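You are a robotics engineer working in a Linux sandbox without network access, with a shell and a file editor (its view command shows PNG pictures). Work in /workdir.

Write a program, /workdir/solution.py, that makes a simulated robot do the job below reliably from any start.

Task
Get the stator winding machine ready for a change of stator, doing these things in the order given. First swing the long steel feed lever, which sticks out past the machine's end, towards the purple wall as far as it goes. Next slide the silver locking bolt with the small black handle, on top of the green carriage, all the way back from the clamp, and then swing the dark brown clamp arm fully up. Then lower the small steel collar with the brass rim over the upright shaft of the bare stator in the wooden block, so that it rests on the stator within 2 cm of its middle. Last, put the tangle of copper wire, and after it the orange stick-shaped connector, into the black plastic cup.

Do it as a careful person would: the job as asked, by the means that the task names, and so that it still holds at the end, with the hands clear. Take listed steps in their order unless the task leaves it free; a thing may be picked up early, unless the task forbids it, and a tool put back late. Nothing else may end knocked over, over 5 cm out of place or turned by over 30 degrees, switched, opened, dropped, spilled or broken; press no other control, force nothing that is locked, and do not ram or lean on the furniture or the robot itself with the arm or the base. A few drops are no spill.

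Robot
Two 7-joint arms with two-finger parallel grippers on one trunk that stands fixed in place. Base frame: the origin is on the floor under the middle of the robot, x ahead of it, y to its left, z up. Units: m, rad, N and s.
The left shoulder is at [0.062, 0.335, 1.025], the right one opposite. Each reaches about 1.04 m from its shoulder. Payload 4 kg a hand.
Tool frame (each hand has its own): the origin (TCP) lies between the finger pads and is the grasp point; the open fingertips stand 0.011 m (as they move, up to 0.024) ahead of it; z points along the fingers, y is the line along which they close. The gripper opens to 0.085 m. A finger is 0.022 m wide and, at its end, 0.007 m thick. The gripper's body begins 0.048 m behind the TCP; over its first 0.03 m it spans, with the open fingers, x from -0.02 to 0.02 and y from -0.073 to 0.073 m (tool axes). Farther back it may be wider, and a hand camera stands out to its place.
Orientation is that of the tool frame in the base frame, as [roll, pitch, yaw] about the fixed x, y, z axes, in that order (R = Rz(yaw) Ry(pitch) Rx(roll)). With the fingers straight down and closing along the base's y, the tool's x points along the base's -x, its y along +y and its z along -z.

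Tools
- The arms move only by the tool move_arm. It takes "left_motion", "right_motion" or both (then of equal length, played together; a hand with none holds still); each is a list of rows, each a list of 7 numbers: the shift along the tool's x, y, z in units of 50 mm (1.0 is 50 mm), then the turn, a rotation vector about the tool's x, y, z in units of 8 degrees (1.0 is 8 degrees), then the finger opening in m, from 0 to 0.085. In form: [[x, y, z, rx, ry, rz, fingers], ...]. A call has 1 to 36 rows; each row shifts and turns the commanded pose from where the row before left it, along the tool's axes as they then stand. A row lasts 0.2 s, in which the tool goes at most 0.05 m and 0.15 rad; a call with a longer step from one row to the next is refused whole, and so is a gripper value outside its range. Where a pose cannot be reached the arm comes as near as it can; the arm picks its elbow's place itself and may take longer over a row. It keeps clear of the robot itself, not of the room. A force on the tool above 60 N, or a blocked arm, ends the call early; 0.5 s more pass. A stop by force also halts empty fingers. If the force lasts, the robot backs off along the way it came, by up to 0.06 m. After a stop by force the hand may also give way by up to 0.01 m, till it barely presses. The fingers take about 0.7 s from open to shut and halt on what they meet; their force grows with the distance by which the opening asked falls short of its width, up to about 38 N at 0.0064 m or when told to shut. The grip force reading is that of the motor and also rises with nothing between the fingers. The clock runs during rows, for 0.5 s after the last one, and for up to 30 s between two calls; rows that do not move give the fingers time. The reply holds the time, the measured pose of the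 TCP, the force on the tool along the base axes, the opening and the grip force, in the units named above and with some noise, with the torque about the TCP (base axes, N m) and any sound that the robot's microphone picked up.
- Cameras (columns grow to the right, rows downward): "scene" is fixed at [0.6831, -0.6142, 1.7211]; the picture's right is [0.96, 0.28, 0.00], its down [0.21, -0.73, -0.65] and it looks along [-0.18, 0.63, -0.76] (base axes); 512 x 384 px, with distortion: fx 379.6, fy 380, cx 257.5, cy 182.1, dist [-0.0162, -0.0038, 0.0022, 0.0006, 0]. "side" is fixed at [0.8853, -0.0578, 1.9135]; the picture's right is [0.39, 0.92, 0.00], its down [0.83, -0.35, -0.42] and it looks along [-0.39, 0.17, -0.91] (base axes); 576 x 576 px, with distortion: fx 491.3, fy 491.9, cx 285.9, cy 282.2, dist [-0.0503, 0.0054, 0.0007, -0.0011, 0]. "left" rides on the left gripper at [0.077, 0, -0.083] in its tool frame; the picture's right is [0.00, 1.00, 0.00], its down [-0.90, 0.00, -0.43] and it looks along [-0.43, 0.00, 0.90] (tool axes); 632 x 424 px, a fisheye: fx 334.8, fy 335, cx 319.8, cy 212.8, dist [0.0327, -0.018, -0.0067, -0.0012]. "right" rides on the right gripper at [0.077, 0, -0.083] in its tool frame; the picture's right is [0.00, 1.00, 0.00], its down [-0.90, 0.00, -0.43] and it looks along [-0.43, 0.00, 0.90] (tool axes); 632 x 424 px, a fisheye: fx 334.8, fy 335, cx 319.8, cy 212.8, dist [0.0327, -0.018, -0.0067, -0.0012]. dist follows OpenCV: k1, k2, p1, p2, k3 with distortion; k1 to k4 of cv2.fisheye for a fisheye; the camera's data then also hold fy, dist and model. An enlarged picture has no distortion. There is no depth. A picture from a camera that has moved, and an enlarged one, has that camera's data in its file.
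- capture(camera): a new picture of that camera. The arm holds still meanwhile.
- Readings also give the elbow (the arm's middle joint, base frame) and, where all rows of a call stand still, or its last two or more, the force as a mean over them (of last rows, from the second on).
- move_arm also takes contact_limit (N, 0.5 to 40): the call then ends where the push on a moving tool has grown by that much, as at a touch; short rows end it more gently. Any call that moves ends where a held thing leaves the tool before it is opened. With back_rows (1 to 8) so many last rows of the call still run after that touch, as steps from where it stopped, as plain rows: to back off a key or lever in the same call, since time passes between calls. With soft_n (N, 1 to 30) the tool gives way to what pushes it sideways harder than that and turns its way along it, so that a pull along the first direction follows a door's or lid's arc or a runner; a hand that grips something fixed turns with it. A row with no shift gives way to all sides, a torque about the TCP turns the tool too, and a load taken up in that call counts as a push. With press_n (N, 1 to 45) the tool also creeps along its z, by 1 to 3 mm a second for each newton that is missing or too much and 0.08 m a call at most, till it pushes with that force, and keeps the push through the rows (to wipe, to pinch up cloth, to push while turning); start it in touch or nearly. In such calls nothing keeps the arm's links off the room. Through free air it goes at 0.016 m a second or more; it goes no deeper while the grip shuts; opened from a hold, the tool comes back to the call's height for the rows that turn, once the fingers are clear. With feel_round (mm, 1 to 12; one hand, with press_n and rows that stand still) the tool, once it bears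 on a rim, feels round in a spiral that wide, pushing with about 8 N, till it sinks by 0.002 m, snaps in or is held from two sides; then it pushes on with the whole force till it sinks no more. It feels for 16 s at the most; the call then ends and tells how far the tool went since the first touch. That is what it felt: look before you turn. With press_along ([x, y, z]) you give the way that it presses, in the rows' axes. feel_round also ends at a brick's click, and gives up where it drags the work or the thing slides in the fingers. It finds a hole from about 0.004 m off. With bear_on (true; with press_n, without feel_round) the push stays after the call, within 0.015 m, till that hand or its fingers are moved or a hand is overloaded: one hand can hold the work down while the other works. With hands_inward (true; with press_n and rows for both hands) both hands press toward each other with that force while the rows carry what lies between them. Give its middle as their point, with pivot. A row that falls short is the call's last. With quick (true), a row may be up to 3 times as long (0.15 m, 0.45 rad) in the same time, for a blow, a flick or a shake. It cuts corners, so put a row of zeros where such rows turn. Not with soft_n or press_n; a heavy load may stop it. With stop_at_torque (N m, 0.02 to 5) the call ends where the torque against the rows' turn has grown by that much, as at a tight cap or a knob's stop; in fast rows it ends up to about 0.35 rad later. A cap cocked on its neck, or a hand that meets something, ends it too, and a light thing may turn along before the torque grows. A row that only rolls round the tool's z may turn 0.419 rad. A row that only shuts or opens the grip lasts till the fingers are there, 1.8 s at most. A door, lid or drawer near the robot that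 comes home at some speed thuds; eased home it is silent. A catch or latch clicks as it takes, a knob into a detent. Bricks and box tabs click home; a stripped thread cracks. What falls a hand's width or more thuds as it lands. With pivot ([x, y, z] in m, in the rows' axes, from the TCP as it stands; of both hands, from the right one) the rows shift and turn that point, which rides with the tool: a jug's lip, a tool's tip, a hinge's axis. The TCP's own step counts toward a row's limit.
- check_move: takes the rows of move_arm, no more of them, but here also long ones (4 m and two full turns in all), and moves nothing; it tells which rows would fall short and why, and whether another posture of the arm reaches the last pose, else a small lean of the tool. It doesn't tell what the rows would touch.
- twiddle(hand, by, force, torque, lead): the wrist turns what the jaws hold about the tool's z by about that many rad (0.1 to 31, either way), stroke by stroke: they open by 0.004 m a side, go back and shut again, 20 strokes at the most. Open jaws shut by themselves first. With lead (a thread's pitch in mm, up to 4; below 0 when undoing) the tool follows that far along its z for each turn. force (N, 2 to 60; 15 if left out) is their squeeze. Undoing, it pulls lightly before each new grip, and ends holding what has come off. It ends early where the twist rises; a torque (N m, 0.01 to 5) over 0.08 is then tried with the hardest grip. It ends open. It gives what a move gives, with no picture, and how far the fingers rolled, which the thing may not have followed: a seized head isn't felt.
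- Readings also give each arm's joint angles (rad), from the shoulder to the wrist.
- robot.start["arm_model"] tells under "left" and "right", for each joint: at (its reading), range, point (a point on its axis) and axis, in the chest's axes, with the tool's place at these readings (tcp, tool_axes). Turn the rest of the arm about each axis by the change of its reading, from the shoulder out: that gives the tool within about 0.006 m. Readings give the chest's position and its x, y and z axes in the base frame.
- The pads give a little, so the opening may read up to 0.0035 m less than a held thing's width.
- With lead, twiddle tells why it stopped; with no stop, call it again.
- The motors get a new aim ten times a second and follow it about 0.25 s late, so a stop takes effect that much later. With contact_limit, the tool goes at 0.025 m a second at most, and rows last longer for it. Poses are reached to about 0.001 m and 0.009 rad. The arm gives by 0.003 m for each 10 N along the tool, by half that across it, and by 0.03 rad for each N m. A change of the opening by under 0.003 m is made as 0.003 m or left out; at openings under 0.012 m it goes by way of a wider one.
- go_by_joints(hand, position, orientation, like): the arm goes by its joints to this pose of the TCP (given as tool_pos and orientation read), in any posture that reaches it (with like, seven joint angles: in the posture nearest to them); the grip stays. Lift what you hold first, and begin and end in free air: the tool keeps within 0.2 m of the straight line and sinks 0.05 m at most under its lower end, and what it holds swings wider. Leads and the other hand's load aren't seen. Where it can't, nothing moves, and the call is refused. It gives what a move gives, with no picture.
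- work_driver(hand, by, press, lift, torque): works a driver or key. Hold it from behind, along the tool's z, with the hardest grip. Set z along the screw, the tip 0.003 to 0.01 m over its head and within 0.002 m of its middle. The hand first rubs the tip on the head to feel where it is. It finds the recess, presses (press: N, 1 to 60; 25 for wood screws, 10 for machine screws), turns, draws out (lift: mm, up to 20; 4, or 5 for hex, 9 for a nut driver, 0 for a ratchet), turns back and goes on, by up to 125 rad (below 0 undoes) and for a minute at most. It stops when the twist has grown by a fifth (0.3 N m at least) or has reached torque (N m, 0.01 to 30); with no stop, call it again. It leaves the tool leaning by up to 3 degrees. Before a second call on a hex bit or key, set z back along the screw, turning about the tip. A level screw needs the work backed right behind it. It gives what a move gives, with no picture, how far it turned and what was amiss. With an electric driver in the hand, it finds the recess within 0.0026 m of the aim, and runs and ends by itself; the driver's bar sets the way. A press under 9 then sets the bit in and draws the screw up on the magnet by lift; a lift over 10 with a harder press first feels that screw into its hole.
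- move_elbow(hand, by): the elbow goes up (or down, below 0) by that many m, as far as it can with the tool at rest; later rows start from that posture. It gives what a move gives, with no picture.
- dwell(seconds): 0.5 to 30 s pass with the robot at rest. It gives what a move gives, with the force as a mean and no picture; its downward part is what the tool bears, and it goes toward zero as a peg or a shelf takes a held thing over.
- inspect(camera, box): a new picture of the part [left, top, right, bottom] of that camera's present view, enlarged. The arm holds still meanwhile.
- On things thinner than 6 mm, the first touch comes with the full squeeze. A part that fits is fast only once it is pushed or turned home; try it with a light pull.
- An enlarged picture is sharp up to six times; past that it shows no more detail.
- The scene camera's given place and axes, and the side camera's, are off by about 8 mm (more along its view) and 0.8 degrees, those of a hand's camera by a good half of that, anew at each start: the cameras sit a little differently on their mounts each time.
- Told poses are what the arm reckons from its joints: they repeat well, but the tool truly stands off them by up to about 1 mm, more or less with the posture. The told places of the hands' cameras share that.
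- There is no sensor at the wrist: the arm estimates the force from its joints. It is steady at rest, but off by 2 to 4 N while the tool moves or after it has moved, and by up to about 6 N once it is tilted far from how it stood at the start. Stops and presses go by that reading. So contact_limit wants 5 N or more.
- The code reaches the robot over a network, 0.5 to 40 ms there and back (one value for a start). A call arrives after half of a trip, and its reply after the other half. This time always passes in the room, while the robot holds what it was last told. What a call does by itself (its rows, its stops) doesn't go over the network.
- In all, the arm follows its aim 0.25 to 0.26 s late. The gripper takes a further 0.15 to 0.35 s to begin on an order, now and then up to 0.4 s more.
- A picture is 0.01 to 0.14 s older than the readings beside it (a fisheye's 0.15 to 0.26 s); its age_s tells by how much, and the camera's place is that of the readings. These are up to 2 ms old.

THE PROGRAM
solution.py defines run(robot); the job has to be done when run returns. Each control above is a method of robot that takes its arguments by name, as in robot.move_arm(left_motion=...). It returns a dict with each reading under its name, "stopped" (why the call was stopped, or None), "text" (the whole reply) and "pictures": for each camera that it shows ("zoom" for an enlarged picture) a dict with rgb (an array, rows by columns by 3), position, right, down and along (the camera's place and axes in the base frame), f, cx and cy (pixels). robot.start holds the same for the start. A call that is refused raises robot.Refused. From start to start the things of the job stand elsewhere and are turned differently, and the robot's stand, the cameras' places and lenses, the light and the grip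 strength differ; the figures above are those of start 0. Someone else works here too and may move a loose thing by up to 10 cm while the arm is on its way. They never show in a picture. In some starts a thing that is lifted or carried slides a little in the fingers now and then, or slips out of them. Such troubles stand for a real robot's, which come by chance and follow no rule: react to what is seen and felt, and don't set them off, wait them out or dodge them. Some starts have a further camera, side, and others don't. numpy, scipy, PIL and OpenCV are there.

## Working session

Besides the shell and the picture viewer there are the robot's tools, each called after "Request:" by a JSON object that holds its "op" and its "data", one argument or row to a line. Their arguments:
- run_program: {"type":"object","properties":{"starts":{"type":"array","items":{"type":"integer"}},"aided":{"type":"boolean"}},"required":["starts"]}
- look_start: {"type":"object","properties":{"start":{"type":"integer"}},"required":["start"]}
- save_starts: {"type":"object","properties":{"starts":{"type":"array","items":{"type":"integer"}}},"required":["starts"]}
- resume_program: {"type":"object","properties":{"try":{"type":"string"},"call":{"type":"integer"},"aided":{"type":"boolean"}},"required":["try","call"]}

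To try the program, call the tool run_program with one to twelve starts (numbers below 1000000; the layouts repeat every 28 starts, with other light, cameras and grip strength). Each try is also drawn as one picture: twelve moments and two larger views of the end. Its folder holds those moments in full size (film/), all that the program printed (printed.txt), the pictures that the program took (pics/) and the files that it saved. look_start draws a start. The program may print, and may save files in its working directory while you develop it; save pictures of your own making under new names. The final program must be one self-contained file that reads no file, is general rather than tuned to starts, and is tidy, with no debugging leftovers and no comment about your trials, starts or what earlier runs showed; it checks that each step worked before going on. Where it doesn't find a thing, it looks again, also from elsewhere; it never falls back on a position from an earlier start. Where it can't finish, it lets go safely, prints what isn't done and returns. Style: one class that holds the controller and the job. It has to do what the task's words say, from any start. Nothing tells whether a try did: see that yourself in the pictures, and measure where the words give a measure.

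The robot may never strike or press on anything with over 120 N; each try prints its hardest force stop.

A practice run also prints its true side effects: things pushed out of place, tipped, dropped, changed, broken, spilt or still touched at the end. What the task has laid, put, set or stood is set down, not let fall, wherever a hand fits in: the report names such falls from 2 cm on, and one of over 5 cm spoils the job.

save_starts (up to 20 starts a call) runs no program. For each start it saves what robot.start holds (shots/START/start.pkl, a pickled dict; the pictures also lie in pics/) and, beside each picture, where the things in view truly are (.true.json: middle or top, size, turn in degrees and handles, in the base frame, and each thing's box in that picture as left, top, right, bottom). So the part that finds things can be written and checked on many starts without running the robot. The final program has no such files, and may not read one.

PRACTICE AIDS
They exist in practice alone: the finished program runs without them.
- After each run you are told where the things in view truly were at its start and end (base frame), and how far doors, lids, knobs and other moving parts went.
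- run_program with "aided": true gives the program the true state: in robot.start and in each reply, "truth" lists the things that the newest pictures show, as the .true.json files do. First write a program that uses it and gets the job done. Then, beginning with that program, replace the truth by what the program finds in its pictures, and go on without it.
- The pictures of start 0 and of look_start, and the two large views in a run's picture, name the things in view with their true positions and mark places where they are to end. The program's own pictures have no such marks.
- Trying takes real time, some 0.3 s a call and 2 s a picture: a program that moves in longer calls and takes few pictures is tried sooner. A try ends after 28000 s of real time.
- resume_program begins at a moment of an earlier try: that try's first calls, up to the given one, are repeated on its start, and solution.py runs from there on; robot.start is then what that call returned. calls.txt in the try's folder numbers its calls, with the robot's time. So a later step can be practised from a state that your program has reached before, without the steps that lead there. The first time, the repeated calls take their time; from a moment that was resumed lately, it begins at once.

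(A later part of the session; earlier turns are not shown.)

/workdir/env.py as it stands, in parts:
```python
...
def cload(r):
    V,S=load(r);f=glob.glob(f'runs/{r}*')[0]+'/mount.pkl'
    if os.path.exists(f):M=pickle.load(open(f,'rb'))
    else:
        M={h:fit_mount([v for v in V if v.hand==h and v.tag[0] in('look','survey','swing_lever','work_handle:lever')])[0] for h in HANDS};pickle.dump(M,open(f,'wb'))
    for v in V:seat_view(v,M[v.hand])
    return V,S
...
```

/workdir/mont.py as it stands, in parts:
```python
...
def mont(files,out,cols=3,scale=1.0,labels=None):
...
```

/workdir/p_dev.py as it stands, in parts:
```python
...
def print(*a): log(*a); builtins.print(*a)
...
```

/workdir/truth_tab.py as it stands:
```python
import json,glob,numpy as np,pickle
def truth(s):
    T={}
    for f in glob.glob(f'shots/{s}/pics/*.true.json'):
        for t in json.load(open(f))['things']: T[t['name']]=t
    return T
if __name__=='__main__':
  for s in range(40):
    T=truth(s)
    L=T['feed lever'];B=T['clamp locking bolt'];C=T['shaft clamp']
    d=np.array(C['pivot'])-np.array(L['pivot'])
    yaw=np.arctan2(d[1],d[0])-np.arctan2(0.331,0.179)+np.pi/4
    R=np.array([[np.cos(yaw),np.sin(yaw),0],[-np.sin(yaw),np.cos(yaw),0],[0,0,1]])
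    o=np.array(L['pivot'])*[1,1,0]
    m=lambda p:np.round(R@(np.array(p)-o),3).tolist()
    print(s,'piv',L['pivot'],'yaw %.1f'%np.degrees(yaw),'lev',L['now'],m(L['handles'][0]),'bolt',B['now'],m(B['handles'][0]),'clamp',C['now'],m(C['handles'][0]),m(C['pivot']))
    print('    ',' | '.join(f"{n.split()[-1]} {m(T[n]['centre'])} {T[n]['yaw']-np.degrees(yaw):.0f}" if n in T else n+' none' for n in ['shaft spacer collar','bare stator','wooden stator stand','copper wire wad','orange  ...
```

```bash
cd /workdir && cat p_job.py p_dev.py build.py xp.sh
```

```text
    # ----- The job -----

    def survey(self):
        self.find_machine()
        for hand in HANDS:
            self.change_posture(hand, self.rest_pose(hand), ELBOW_UP) or self.rest(hand)
        self.look("left", self.to_base([0.14, 0.15, 0.05]), 5)
        self.look("right", self.to_base([-0.02, 0.05, 0.05]), 5)
        self.refresh()

    def work_handle(self, hand, name, way, back, width, limit):
        """Put the fingers round a handle at the first pose of a way and push it along to its stop.
        Tells where the hand (machine frame) stood at the end if the handle was still with it."""
        self.make_room(hand)
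        if not self.travel(hand, shifted(way[0], back), (name,)):
            return None
        self.fingers(hand, width + 0.024)
        self.snap(hand)
        end = None
        if self.move(hand, way[:1], contact_limit=12) and abs(self.fingers(hand, 0) - width) < 0.004:
            self.fingers(hand, width + 0.005)
            self.move(hand, way[1:], pushing=True, contact_limit=limit)
            end = self.to_machine(self.measured(hand)[:3])
            if abs(self.fingers(hand, 0) - width) > 0.004:
                end = None
        self.fingers(hand, width + 0.028)
        self.aim[hand] = self.measured(hand)
        self.move(hand, [shifted(self.aim[hand], back)])
        self.snap(hand)
        return end

    def swing_lever(self):
        angles = np.linspace(self.machine.lever, LEVER_OUT + 0.05, 16)
        way = pose_of(self.to_base(LEVER_GRIP * level(angles) + (LEVER_HEIGHT + 0.008) * UP),
                      self.machine.axes @ leaning(angles - np.pi, 0.0))
        end = self.work_handle("right", "lever", way, 0.07 * UP, LEVER_WIDTH, 20)
        self.machine.lever = LEVER_OUT
        log('lever end', end is not None and np.degrees(bearing(end) % (2 * np.pi)))
        self.look("right", self.to_base([-0.08, 0.05, 0.02]), 1)

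    def slide_bolt(self):
        axes = self.machine.axes @ leaning(-np.pi / 2, 0.96)
        slides = np.array([self.machine.bolt, BOLT_TRAVEL + 0.012])
        way = pose_of(self.to_base(BOLT_PEG + [0, 0.011, 0.013] - slides[:, None] * [1, 0, 0]), axes)
        end = self.work_handle("left", "bolt", way, -0.055 * axes[:, 2], 0.01, 20)
        self.machine.bolt = BOLT_TRAVEL
        log('bolt end', end)

    def raise_clamp(self):
        angles = np.linspace(self.machine.clamp, CLAMP_UP + 0.18, 24)
        rolls = np.maximum(angles - CLAMP_CATCH, CLAMP_DOWN) - np.pi / 2
        axes = self.machine.axes @ turn(rolls[:, None] * [0, -1, 0]) @ leaning(-np.pi / 2, np.pi / 2)
        bulge = 1 + np.interp(angles - CLAMP_DOWN, (0, CLAMP_CATCH, 2 * CLAMP_CATCH), (0, 0.06, 0))
        way = pose_of(self.to_base(CLAMP_HINGE + bulge[:, None] * (clamp_peg(angles) - CLAMP_HINGE)), axes)
        aloof = self.to_base([0.22, 0.33, 0.33])
        self.travel("left", pose_of(aloof, self.machine.axes @ leaning(-np.pi / 2, 0.96)))
        self.change_posture("left", pose_of(aloof, axes[0]), ELBOW_OUT)
        end = self.work_handle("left", "clamp", way, 0.06 * self.machine.axes[:, 1], PEG_WIDTH, 38)
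        self.machine.clamp = CLAMP_UP
        self.move("left", [pose_of(aloof, axes_of(self.aim["left"]))])
        self.change_posture("left", self.rest_pose("left"), ELBOW_UP)
        log('clamp end', end is not None and np.degrees(np.arctan2(end[2] - CLAMP_HINGE[2], end[0] - CLAMP_HINGE[0])))

    def take(self, name):
        for _ in range(5):
            plans = [plan for plan in (self.plan_grasp(hand, name) for hand in HANDS) if plan]
            if not plans:
                raise RuntimeError(f"no hand can get at the {name}")
            plan = max(plans, key=lambda plan: plan.merit)
            hand, before = plan.hand, self.things[name].place
            log('plan', name, hand, plan.way[0], plan.gap, plan.opening)
            self.make_room(hand)
            self.fingers(hand, plan.opening)
            if not self.travel(hand, plan.way[-1], (name,)):
                continue
            self.snap(hand)
            self.refresh()
            change = self.things[name].place - before
            if np.linalg.norm(change) > 0.004:
                log('MOVED', name, change)
                continue
            way = shifted(plan.way, change)
            self.move(hand, way[-2:-4:-1])
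            self.snap(hand)
            self.refresh()
            change = self.things[name].place - before
            if np.linalg.norm(change) > 0.004:
                log('MOVED late', name, change)
                self.move(hand, way[-2:])
                self.look(hand, before, 4)
                continue
            self.move(hand, way[-4::-1], contact_limit=10)
            width = self.fingers(hand, 0)
            thing, pose = self.things[name], self.measured(hand)
            axes = axes_of(pose)
            self.snap(hand)
            self.move(hand, way[1:], step=0.015)
            if self.state[f"{hand}_opening"] > 0.004:
                centre = (thing.place - pose[:3]) @ axes
                self.held = SimpleNamespace(hand=hand, name=name, width=width, axes=axes, centre=centre,
                                            way=level(thing.heading), balls=np.array([[*centre, 0.02]]))
                del self.things[name]
                self.snap(hand)
                return
        raise RuntimeError(f"the {name} can't be taken")

    def fit_collar(self):
        self.take("collar")
        held, hand = self.held, self.held.hand
        shaft = self.things["stator"].place
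        axes = turn(np.radians(np.arange(0, 360, 10))[:, None] * UP) @ held.axes
        seat = pose_of(shaft + (HUB_TOP + COLLAR_HEIGHT / 2) * UP - axes @ held.centre, axes)
        lifts = np.array([0, 0.03, 0.06, SHAFT_TOP - HUB_TOP + 0.02])
        plan = self.choose(hand, shifted(seat[:, None], lifts[:, None] * UP), np.zeros(len(seat)), 0.04, ())
        log('seat', plan.way[0], plan.gap)
        back = -0.04 * level(plan.way[0][5])
        self.travel(hand, shifted(plan.way[-1], back))
        self.snap(hand)
        self.refresh()
        way = shifted(plan.way, self.things["stator"].place - shaft)
        self.move(hand, way[-1:])
        self.move(hand, [shifted(way[-1], -0.015 * UP)])
        self.move(hand, [shifted(way[0], -0.003 * UP)], contact_limit=8)
        log('left above seat', self.aim[hand][:3] - way[0][:3])
        if self.aim[hand][2] - way[0][2] > 0.06:
            self.state = self.robot.move_arm(**{f"{hand}_motion": [[0] * 7] * 3}, press_n=8, feel_round=4,
                                             press_along=(-UP @ axes_of(self.aim[hand])).tolist())
            log(self.state["text"][:600])
            self.aim[hand] = self.measured(hand)
            log('felt', self.aim[hand][:3] - way[0][:3])
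            self.move(hand, [shifted(self.aim[hand], (way[0][2] - self.aim[hand][2] - 0.003) * UP)], contact_limit=8)
            log('left above seat', self.aim[hand][:3] - way[0][:3])
        self.snap(hand)
        self.fingers(hand, 0.045)
        self.held = None
        self.move(hand, [shifted(self.aim[hand], 0.09 * UP)])
        self.snap(hand)

    def put_in_cup(self, name):
        self.take(name)
        held, hand = self.held, self.held.hand
        for _ in range(3):
            cup = self.things["cup"].place
            plan = self.plan_drop(hand, name, held.axes, held.centre, held.way, held.width)
            log('drop', plan.way[0], plan.gap)
            self.travel(hand, plan.way[-1])
            self.snap(hand)
            self.refresh()
            if np.linalg.norm(self.things["cup"].place - cup) < 0.003:
                break
            log('MOVED cup')
        self.move(hand, plan.way[-2::-1], contact_limit=8)
        self.snap(hand)
        self.fingers(hand, plan.opening)
        self.held = None
        self.move(hand, plan.way[1:])
        self.snap(hand)

    def run(self):
        self.survey()
        self.swing_lever()
        self.refresh()
        self.look("left", self.to_base([0.24, 0.12, 0.18]), 2, distances=(0.22, 0.28))
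        self.slide_bolt()
        self.raise_clamp()
        self.look("left", self.to_base([0.24, 0.12, 0.18]), 2, distances=(0.22, 0.28))
        self.look("left", self.things["collar"].place, 3, distances=(0.2, 0.25, 0.3))
        self.fit_collar()
        self.put_in_cup("wire")
        self.put_in_cup("connector")
        self.look("left", self.things["cup"].place, 3, distances=(0.2, 0.25, 0.3))
        for hand in HANDS:
            self.rest(hand)


import pickle, traceback, time
import builtins
LOG = open('log.txt', 'w')
def log(*a): builtins.print(*a, file=LOG, flush=True)
def print(*a): log(*a); builtins.print(*a)
np.set_printoptions(suppress=True, precision=4, linewidth=200)


class Spy:
    def __init__(s, robot):
        s._r = robot; s.start = robot.start; s.Refused = robot.Refused; s.truth = {}; s.last = None; s.n = 0
        s.note(robot.start.get('truth'))
    def note(s, t):
        if isinstance(t, dict): t = t.get('things')
        s.last = t
        for x in t or []: s.truth[x['name']] = x
    def __getattr__(s, name):
        def call(**kw):
            r = getattr(s._r, name)(**kw); s.n += 1
            if name == 'capture': s.note(r.get('truth'))
            if name in ('move_arm', 'go_by_joints'):
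                h = kw.get('hand') or ('left' if 'left_motion' in kw else 'right')
                odd = [k for k in r if ' ' in k and 'joint' not in k and 'chest' not in k and 'mean force' not in k and 'stop' not in k]
                log(f"  [{s.n}] t{r['time_s']:.0f} {h[0]} n{len(kw.get(h + '_motion', []))} {r[h + '_tool_pos']} F{r[h + '_ft_force']} o{r[h + '_opening']} g{r[h + '_gripper_force']} q{np.round(r[h + '_joint angles'], 1).tolist()}",
                      str(r['stopped'] or '')[:75], r.get('heard') or '', odd or '')
            return r
        return call


class Dev(StatorChange):
    def snap(self, hand):
        v = super().snap(hand)
        import sys
        f = sys._getframe(1); tags = []
        while f and len(tags) < 4:
            tags.append(f.f_code.co_name + (':' + f.f_locals['name'] if isinstance(f.f_locals.get('name'), str) else '')); f = f.f_back
        v.tag = tags; v.truth = self.robot.last; v.call = self.robot.n; v.held = self.held.name if self.held else None
        log(f"  [{self.robot.n}] snap {len(self.views) - 1} {hand} {tags[:3]}")
        return v
    def dump(self):
        pickle.dump(dict(views=[{k: x for k, x in vars(v).items() if k not in ('rgb', 'features', 'tints')} for v in self.views],
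                         start={k: x for k, x in self.robot.start.items() if k != 'pictures'}), open('meta.pkl', 'wb'))


class Aided(Dev):
    def find_machine(self):
        T = self.robot.truth
        self.machine = SimpleNamespace(origin=np.array(T['feed lever']['pivot'][:2] + [0.85]), axes=turn(np.pi / 4 * UP), lever=LEVER_IN, bolt=0.0, clamp=CLAMP_DOWN)
    def refresh(self):
        T = self.robot.truth
        for name, key, dy in (('stator', 'wooden stator stand', 0), ('cup', 'fan canopy', 0), ('collar', 'shaft spacer collar', 0), ('wire', 'copper wire wad', 0), ('connector', 'orange lead connector', 90)):
            if self.held and self.held.name == name: continue
            if key in T:
                p = np.array(T[key]['centre'])
                if name in ('stator', 'cup'): p[2] = 0.85
                self.things[name] = SimpleNamespace(place=p, heading=np.radians(T[key]['yaw'] + dy))
            elif name == 'cup' and 'canopy black' in T:
                self.things[name] = SimpleNamespace(place=np.array(T['canopy black']['top'][:2] + [0.85]), heading=0.0)


def run(robot):
    job = (Aided if MODE == 'aided' else Dev)(Spy(robot))
    t = time.process_time()
    try:
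        job.run()
    except Exception:
        print(traceback.format_exc())
    log('cpu', time.process_time() - t)
    job.dump()
import sys,os
mode=sys.argv[1]
parts=['p_head','p_see','p_init','p_plan','p_move']+(['p_find'] if os.path.exists('p_find.py') else [])+['p_job']
src=''.join(open(p+'.py').read() for p in parts)
if mode=='final':src+='\n\ndef run(robot):\n    StatorChange(robot).run()\n'
else:src+=f'\n\nMODE = {mode!r}\n'+open('p_dev.py').read()
compile(src,'solution.py','exec')
open(sys.argv[2] if len(sys.argv)>2 else 'solution.py','w').write(src)
#!/bin/bash
# build dev program with an experiment's run()
python3 build.py aided && cat $1 >> solution.py
```

```bash
cd /workdir && cat env.py tune.py t17.py t18.py data.py; ls runs; ls runs/012_start10 runs/012_start10/pics | head -60
```

```text
import os,subprocess
exec(open('p_head.py').read()+open('p_see.py').read())
from data import *
from mont import mont
def crop(v,X,size=0.07,n=120):
    d=unit(X-v.place);a=unit(np.cross(v.axes[:,1],d));b=np.cross(d,a);g=np.linspace(-size/2,size/2,n)
    px=project(v,X+g[None,:,None]*a+g[:,None,None]*b).astype(np.float32)
    return cv2.remap(v.rgb[...,::-1].copy(),px[...,0],px[...,1],cv2.INTER_CUBIC)
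RUNS=['009']+['010_start%d'%s for s in(1,3,4,5,6,7)]+['012_start%d'%s for s in(8,9,10)]
def origin(V):return np.array([v.T['feed lever']['pivot'] for v in V if 'feed lever' in v.T][0][:2]+[0.85])
AX=turn(np.pi/4*UP)
def cload(r):
    V,S=load(r);f=glob.glob(f'runs/{r}*')[0]+'/mount.pkl'
    if os.path.exists(f):M=pickle.load(open(f,'rb'))
    else:
        M={h:fit_mount([v for v in V if v.hand==h and v.tag[0] in('look','survey','swing_lever','work_handle:lever')])[0] for h in HANDS};pickle.dump(M,open(f,'wb'))
    for v in V:seat_view(v,M[v.hand])
    return V,S
def orth(views,w,ru,rv,res,gr=0.02,stat=np.median):
    a=np.arange(ru[0],ru[1],res);b=np.arange(rv[1],rv[0],-res);A,B=np.meshgrid(a,b);L=np.stack([A,B,A*0+w],-1);S=[]
    for v,o in views:
        px=project(v,L@AX.T+o).astype(np.float32);S.append(cv2.remap(v.rgb[...,::-1].copy(),px[...,0],px[...,1],cv2.INTER_LINEAR))
    im=(255*(stat(S,0)/255)**0.8).astype(np.uint8)
    for g in np.arange(np.ceil(ru[0]/gr),ru[1]/gr):
        for h in np.arange(np.ceil(rv[0]/gr),rv[1]/gr):
            x=int(round((g*gr-ru[0])/res));y=int(round((rv[1]-h*gr)/res));m=g%5==0 and h%5==0
            cv2.circle(im,(x,y),2 if m else 1,(0,0,255) if m else (0,255,255),-1)
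            if m:cv2.putText(im,'%d,%d'%(round(g*gr*1000),round(h*gr*1000)),(x+3,y-3),0,0.35,(255,255,255),1)
    return im
from env import *
import functools
@functools.cache
def run(r):
    V,S=cload(r);return V,origin(V)
def stage(V,k):
    tags=[v.tag[0] for v in V[:k+1]]
    return tags.count('work_handle:lever')>=2,tags.count('work_handle:bolt')>=2,tags.count('work_handle:clamp')>=2
def pool(pick,runs=None):
    out=[]
    for r in runs or RUNS:
        V,o=run(r)
        for k,v in enumerate(V):
            f=pick(v,stage(V,k),o)
            if f is not None and f is not False:out.append((v,*( (o,AX) if f is True else f)))
    return out
def tune(name,P,fn,p0,step=0.001,reaches=(3,2,1.2)):
    def sc(p,reach):
        sh=fn(*p);return np.mean([showing([v],sh,o[None],ax[None],reach)[0,0] for v,o,ax in P])
    p=np.array(p0,float);step=np.broadcast_to(step,p.shape)
    for st,reach in enumerate(reaches):
        best=sc(p,reach)
        for _ in range(6):
            ch=False
            for i in range(len(p)):
                for d in(1,-1):
                    q=p.copy();q[i]+=d*step[i]/2**st;s=sc(q,reach)
                    if s>best:best,p,ch=s,q,True;break
            if not ch:break
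    print(name,len(P),np.round(p,4).tolist(),'%.2f -> %.2f'%(sc(np.array(p0),1.2),best),flush=True);return p
from env import *
import json
def start_views(s):
    S=pickle.load(open(f'shots/{s}/start.pkl','rb'));V=[]
    for h in HANDS:
        v=view_of(S['pictures'][h]);v.opening=0.085;v.tool=pose_of(np.array(S[h+'_tool_pos']),Rotation.from_euler('xyz',S[h+'_orientation']).as_matrix());seat_view(v,np.zeros(6));V.append(v)
    return V
def show(v):
    g=np.stack(np.meshgrid(np.arange(632),np.arange(424)),-1);t=tints_at(v,g)
    a=np.dstack([likeness(t,p) for p in('black','green','copper')]);b=np.dstack([likeness(t,p) for p in('white','brass','orange')])
    return [v.rgb[...,::-1]]+[(np.nan_to_num(x,nan=0.3)*255).astype(np.uint8) for x in(a,b)]
if __name__=='__main__':
    V,S=cload('012_start9')
    mont(show(start_views(1)[0])+show(V[2])+show([v for v in V if v.tag[0]=='take:collar'][1]),'v/a.png',3,0.8)
from t17 import *
from truth_tab import truth
import time
BODY=np.array([(-0.109,1.2),(-0.213,0.28),(-0.85,0.0)])
def fit(views,BODY=BODY):
    pixels=grid(np.arange(10,630,14),np.arange(10,420,14))
    eyes,rays,votes=[],[],[]
    for v in views:
        vote=likeness(tints_at(v,pixels[None])[0],'green')-0.4;ok=np.isfinite(vote)
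        votes.append(vote[ok]);rays.append(sight_lines(v,pixels[ok])@v.axes.T);eyes.append(np.tile(v.place,(ok.sum(),1)))
    eyes,rays,votes=map(np.concatenate,(eyes,rays,votes))
    def score(o,_):
        axes=turn(o[:,2:]*UP);starts=(eyes-np.column_stack([o[:,:2],np.full(len(o),BED_HEIGHT)])[:,None])@axes
        cuts=(BODY.T[:,None,None]-starts)/(rays@axes)
        return (np.maximum(cuts.min(0).max(-1),0)<cuts.max(0).min(-1))@votes
    G=grid(np.arange(0.3,1.1,0.15),np.arange(-0.6,0.7,0.15),np.radians(np.arange(-90,91,15)))
    sc=score(G,0)
    R=np.array([climb(score,g,(0.08,0.08,0.15),range(5)) for g in G[np.argsort(-sc)[:4]]]);s=score(R,0)
    return R[s.argmax()],s.max()/np.maximum(votes,0).sum()
E=[]
for s in range(40):
    t=time.time();r,q=fit(start_views(s));p=truth(s)['feed lever']['pivot']
    e=np.r_[(r[:2]-p[:2])@AX[:2,:2]*1000,np.degrees(r[2])-45];E.append(e);print(s,e.round(0).astype(int).tolist(),round(q,2),end=' | ')
print(np.median(E,0),np.std(E,0),time.time()-t)
import pickle,glob,cv2,numpy as np,sys
from types import SimpleNamespace
np.set_printoptions(suppress=True,precision=4,linewidth=200)
def load(run,rgb=True):
    d=glob.glob(f'runs/{run}*')[0];m=pickle.load(open(d+'/meta.pkl','rb'))
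    F=sorted((f for f in glob.glob(d+'/pics/*.png') if '/000_' not in f),key=lambda f:int(f.split('/')[-1].split('_')[0]))
    V=[]
    for v,f in zip(m['views'],F):
        v=SimpleNamespace(**v,file=f,features=None,tints=None)
        if rgb:v.rgb=cv2.imread(f)[...,::-1].copy()
        v.T={t['name']:t for t in v.truth or []};V.append(v)
    return V,m['start']
def story(run):
    V,_=load(run,False);last={}
    for k,v in enumerate(V):
        for n,t in v.T.items():
            p=np.array(t.get('centre',t.get('top')))
            if n in last and np.linalg.norm(p-last[n][0])>0.0015 and n in('fan canopy','shaft spacer collar','copper wire wad','orange lead connector','bare stator','spanner','wooden stator stand') and not(v.held or V[k-1].held):print(k,v.call,v.tag[:2],n,'(seen %d)'%last[n][1],np.round((p-last[n][0])*1000),p,t.get('yaw'),t.get('tilt'))
            last[n]=p,k
if __name__=='__main__':story(sys.argv[1])
003_start0
004_start0
005_start0
006_start0
007_start0
008_start2
009_start2
010_start1
010_start3
010_start4
010_start5
010_start6
010_start7
011_start6
012_start10
012_start8
012_start9
013_start10
014_start10
015_start10
016_start10
017_start8
018_start10
019_start8
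020_start10
021_start10
022_start10
023_start11
023_start22
024_start11
runs/012_start10:
calls.txt
film
film.png
log.txt
meta.pkl
mount.pkl
pics
printed.txt
solution.py

runs/012_start10/pics:
000_left.json
000_left.png
000_right.json
000_right.png
000_scene.json
000_scene.png
000_side.json
000_side.png
007_left.json
007_left.png
011_left.json
011_left.png
015_left.json
015_left.png
018_left.json
018_left.png
022_left.json
022_left.png
027_right.json
027_right.png
031_right.json
031_right.png
034_right.json
034_right.png
038_right.json
038_right.png
041_right.json
041_right.png
046_right.json
046_right.png
058_right.json
058_right.png
062_right.json
062_right.png
067_left.json
067_left.png
071_left.json
071_left.png
076_left.json
076_left.png
086_left.json
086_left.png
094_left.json
094_left.png
104_left.json
104_left.png
111_left.json
111_left.png
```

View /workdir/start0/pics/000_side.png

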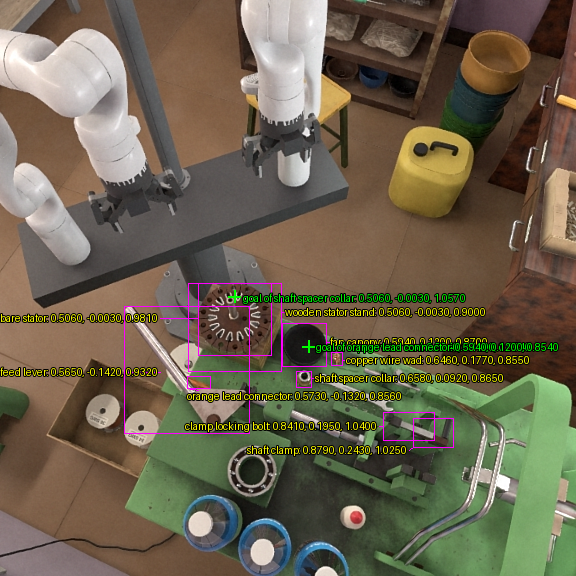

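```bash
cd /workdir && cat mont.py truth_tab.py && python3 - <<'E'
from env import *
V,S=cload('012_start9')
for k,v in enumerate(V):print(k,v.hand,v.tag[:2],v.held,end=' | ')
mont([v.rgb[...,::-1] for v in V[:15]],'v/a.png',3,0.75)
E
```

```text
import sys,cv2,numpy as np
def mont(files,out,cols=3,scale=1.0,labels=None):
    ims=[cv2.imread(f) if isinstance(f,str) else f for f in files]
    ims=[cv2.resize(i,None,fx=scale,fy=scale,interpolation=cv2.INTER_AREA if scale<1 else cv2.INTER_CUBIC) for i in ims]
    h=max(i.shape[0] for i in ims);w=max(i.shape[1] for i in ims)
    rows=(len(ims)+cols-1)//cols
    M=np.zeros((rows*h,cols*w,3),np.uint8)
    for k,i in enumerate(ims):
        y,x=k//cols*h,k%cols*w
        M[y:y+i.shape[0],x:x+i.shape[1]]=i
        l=labels[k] if labels else (files[k][-32:] if isinstance(files[k],str) else str(k))
        cv2.putText(M,str(l),(x+3,y+14),0,0.45,(0,255,255),1)
    cv2.imwrite(out,M)
if __name__=='__main__':
    mont(sys.argv[4:],sys.argv[1],int(sys.argv[2]),float(sys.argv[3]))
import json,glob,numpy as np,pickle
def truth(s):
    T={}
    for f in glob.glob(f'shots/{s}/pics/*.true.json'):
        for t in json.load(open(f))['things']: T[t['name']]=t
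    return T
if __name__=='__main__':
  for s in range(40):
    T=truth(s)
    L=T['feed lever'];B=T['clamp locking bolt'];C=T['shaft clamp']
    d=np.array(C['pivot'])-np.array(L['pivot'])
    yaw=np.arctan2(d[1],d[0])-np.arctan2(0.331,0.179)+np.pi/4
    R=np.array([[np.cos(yaw),np.sin(yaw),0],[-np.sin(yaw),np.cos(yaw),0],[0,0,1]])
    o=np.array(L['pivot'])*[1,1,0]
    m=lambda p:np.round(R@(np.array(p)-o),3).tolist()
    print(s,'piv',L['pivot'],'yaw %.1f'%np.degrees(yaw),'lev',L['now'],m(L['handles'][0]),'bolt',B['now'],m(B['handles'][0]),'clamp',C['now'],m(C['handles'][0]),m(C['pivot']))
    print('    ',' | '.join(f"{n.split()[-1]} {m(T[n]['centre'])} {T[n]['yaw']-np.degrees(yaw):.0f}" if n in T else n+' none' for n in ['shaft spacer collar','bare stator','wooden stator stand','copper wire wad','orange lead connector','fan canopy']))
0 left ['look', 'survey'] None | 1 left ['look', 'survey'] None | 2 left ['look', 'survey'] None | 3 left ['look', 'survey'] None | 4 left ['look', 'survey'] None | 5 right ['look', 'survey'] None | 6 right ['look', 'survey'] None | 7 right ['look', 'survey'] None | 8 right ['look', 'survey'] None | 9 right ['look', 'survey'] None | 10 right ['work_handle:lever', 'swing_lever'] None | 11 right ['work_handle:lever', 'swing_lever'] None | 12 right ['look', 'swing_lever'] None | 13 left ['look', 'run'] None | 14 left ['look', 'run'] None | 15 left ['work_handle:bolt', 'slide_bolt'] None | 16 left ['work_handle:bolt', 'slide_bolt'] None | 17 left ['work_handle:clamp', 'raise_clamp'] None | 18 left ['work_handle:clamp', 'raise_clamp'] None | 19 left ['look', 'run'] None | 20 left ['look', 'run'] None | 21 left ['look', 'run'] None | 22 left ['look', 'run'] None | 23 left ['look', 'run'] None | 24 left ['take:collar', 'fit_collar'] None | 25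 left ['take:collar', 'fit_collar'] None | 26 left ['take:collar', 'fit_collar'] None | 27 left ['take:collar', 'fit_collar'] collar | 28 left ['fit_collar', 'run'] collar | 29 left ['fit_collar', 'run'] collar | 30 left ['fit_collar', 'run'] None | 31 left ['take:wire', 'put_in_cup:wire'] None | 32 left ['take:wire', 'put_in_cup:wire'] None | 33 left ['take:wire', 'put_in_cup:wire'] None | 34 left ['take:wire', 'put_in_cup:wire'] wire | 35 left ['put_in_cup:wire', 'run'] wire | 36 left ['put_in_cup:wire', 'run'] wire | 37 left ['put_in_cup:wire', 'run'] None | 38 right ['take:connector', 'put_in_cup:connector'] None | 39 right ['take:connector', 'put_in_cup:connector'] None | 40 right ['take:connector', 'put_in_cup:connector'] None | 41 right ['take:connector', 'put_in_cup:connector'] connector | 42 right ['put_in_cup:connector', 'run'] connector | 43 right ['put_in_cup:connector', 'run'] connector | 44 right ['put_in_cup:connector', 'run'] None | 45 left ['look', 'run'] None | 46 left ['look', 'run'] None | 47 left ['look', 'run'] None | 
```

View /workdir/v/a.png

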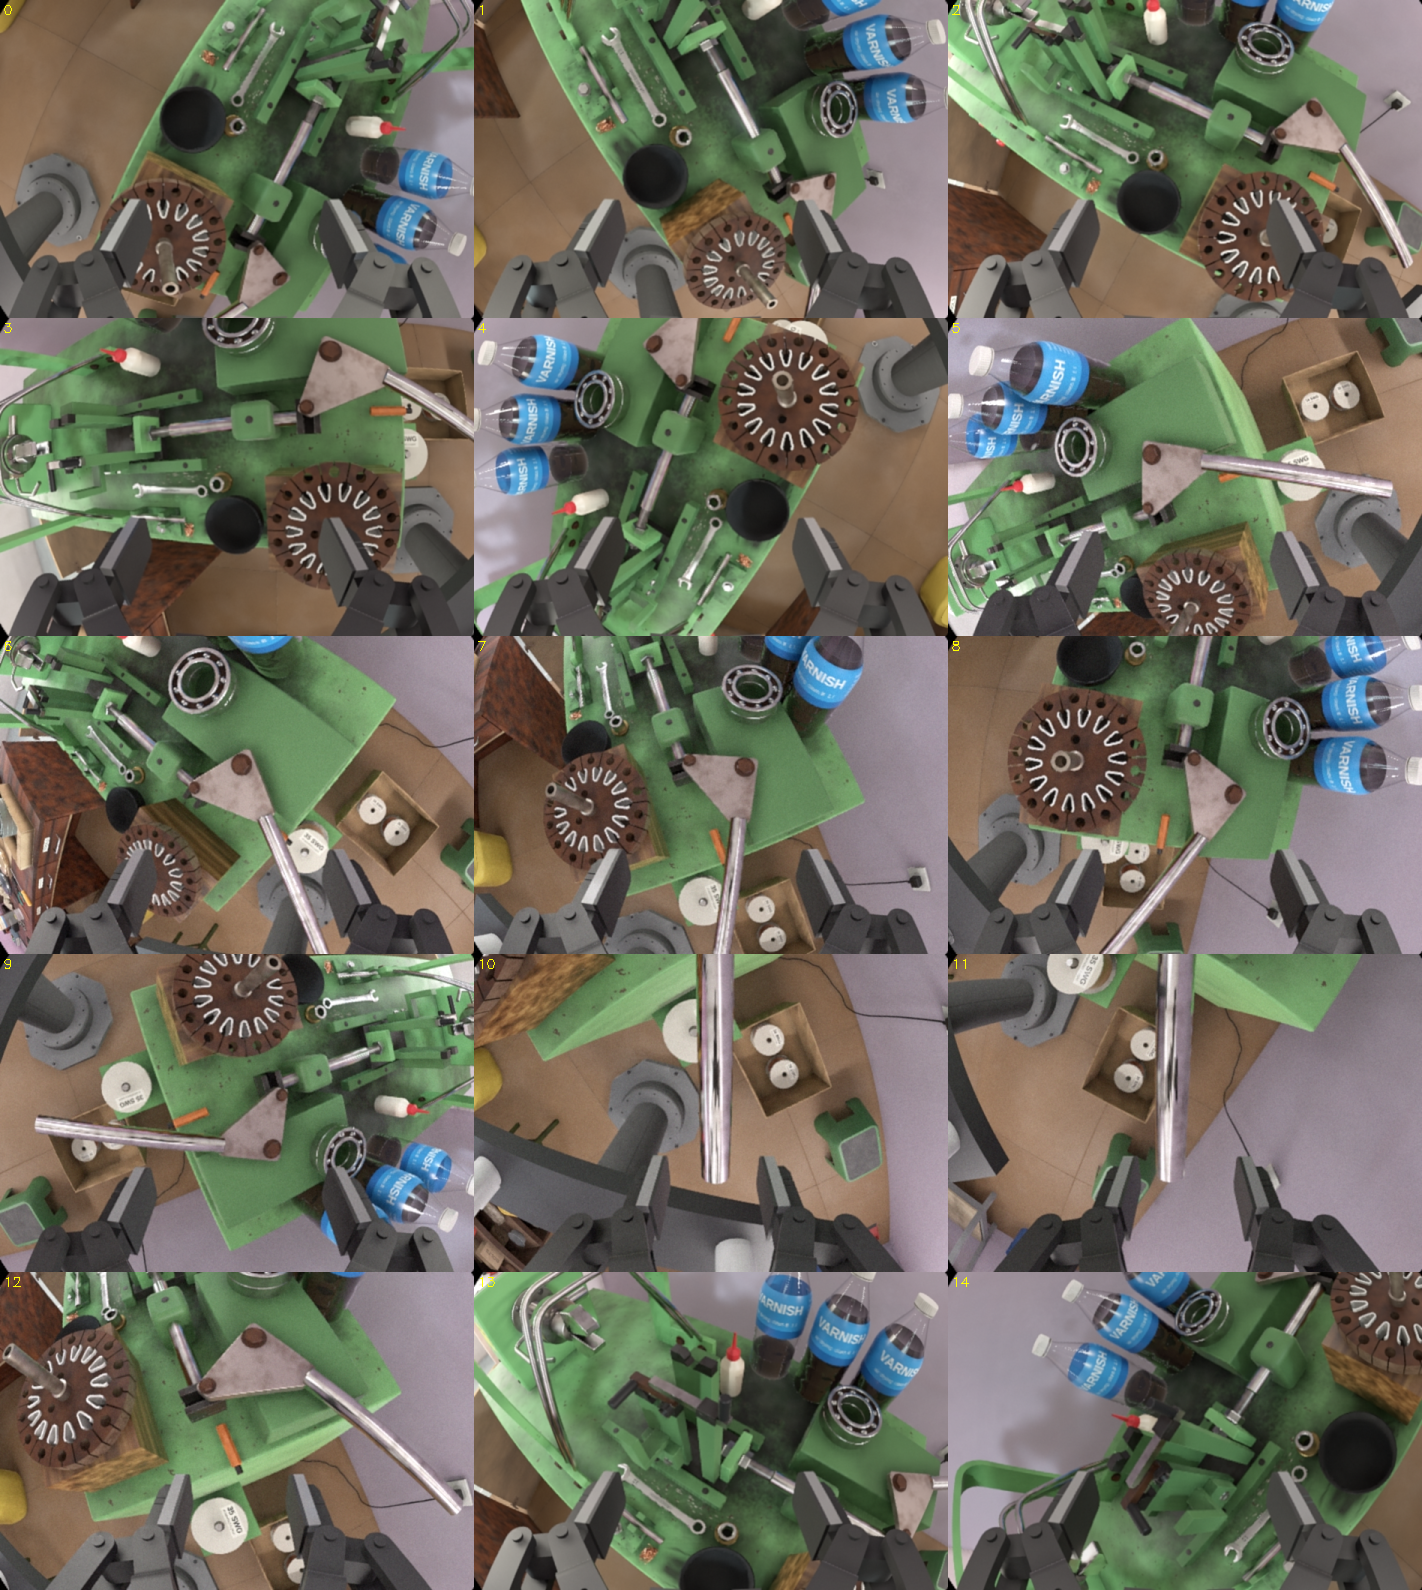

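```bash
cd /workdir && python3 - <<'E'
from env import *
V,S=cload('012_start9')
ks=[15,16,17,18,19,20,21,24,25,26,27,28,29,30,31,32,33,35,36,37,38,39,42,43,44,45,46,47]
mont([V[k].rgb[...,::-1] for k in ks],'v/a.png',4,0.6,labels=ks)
E
```

```text
(no output)
```

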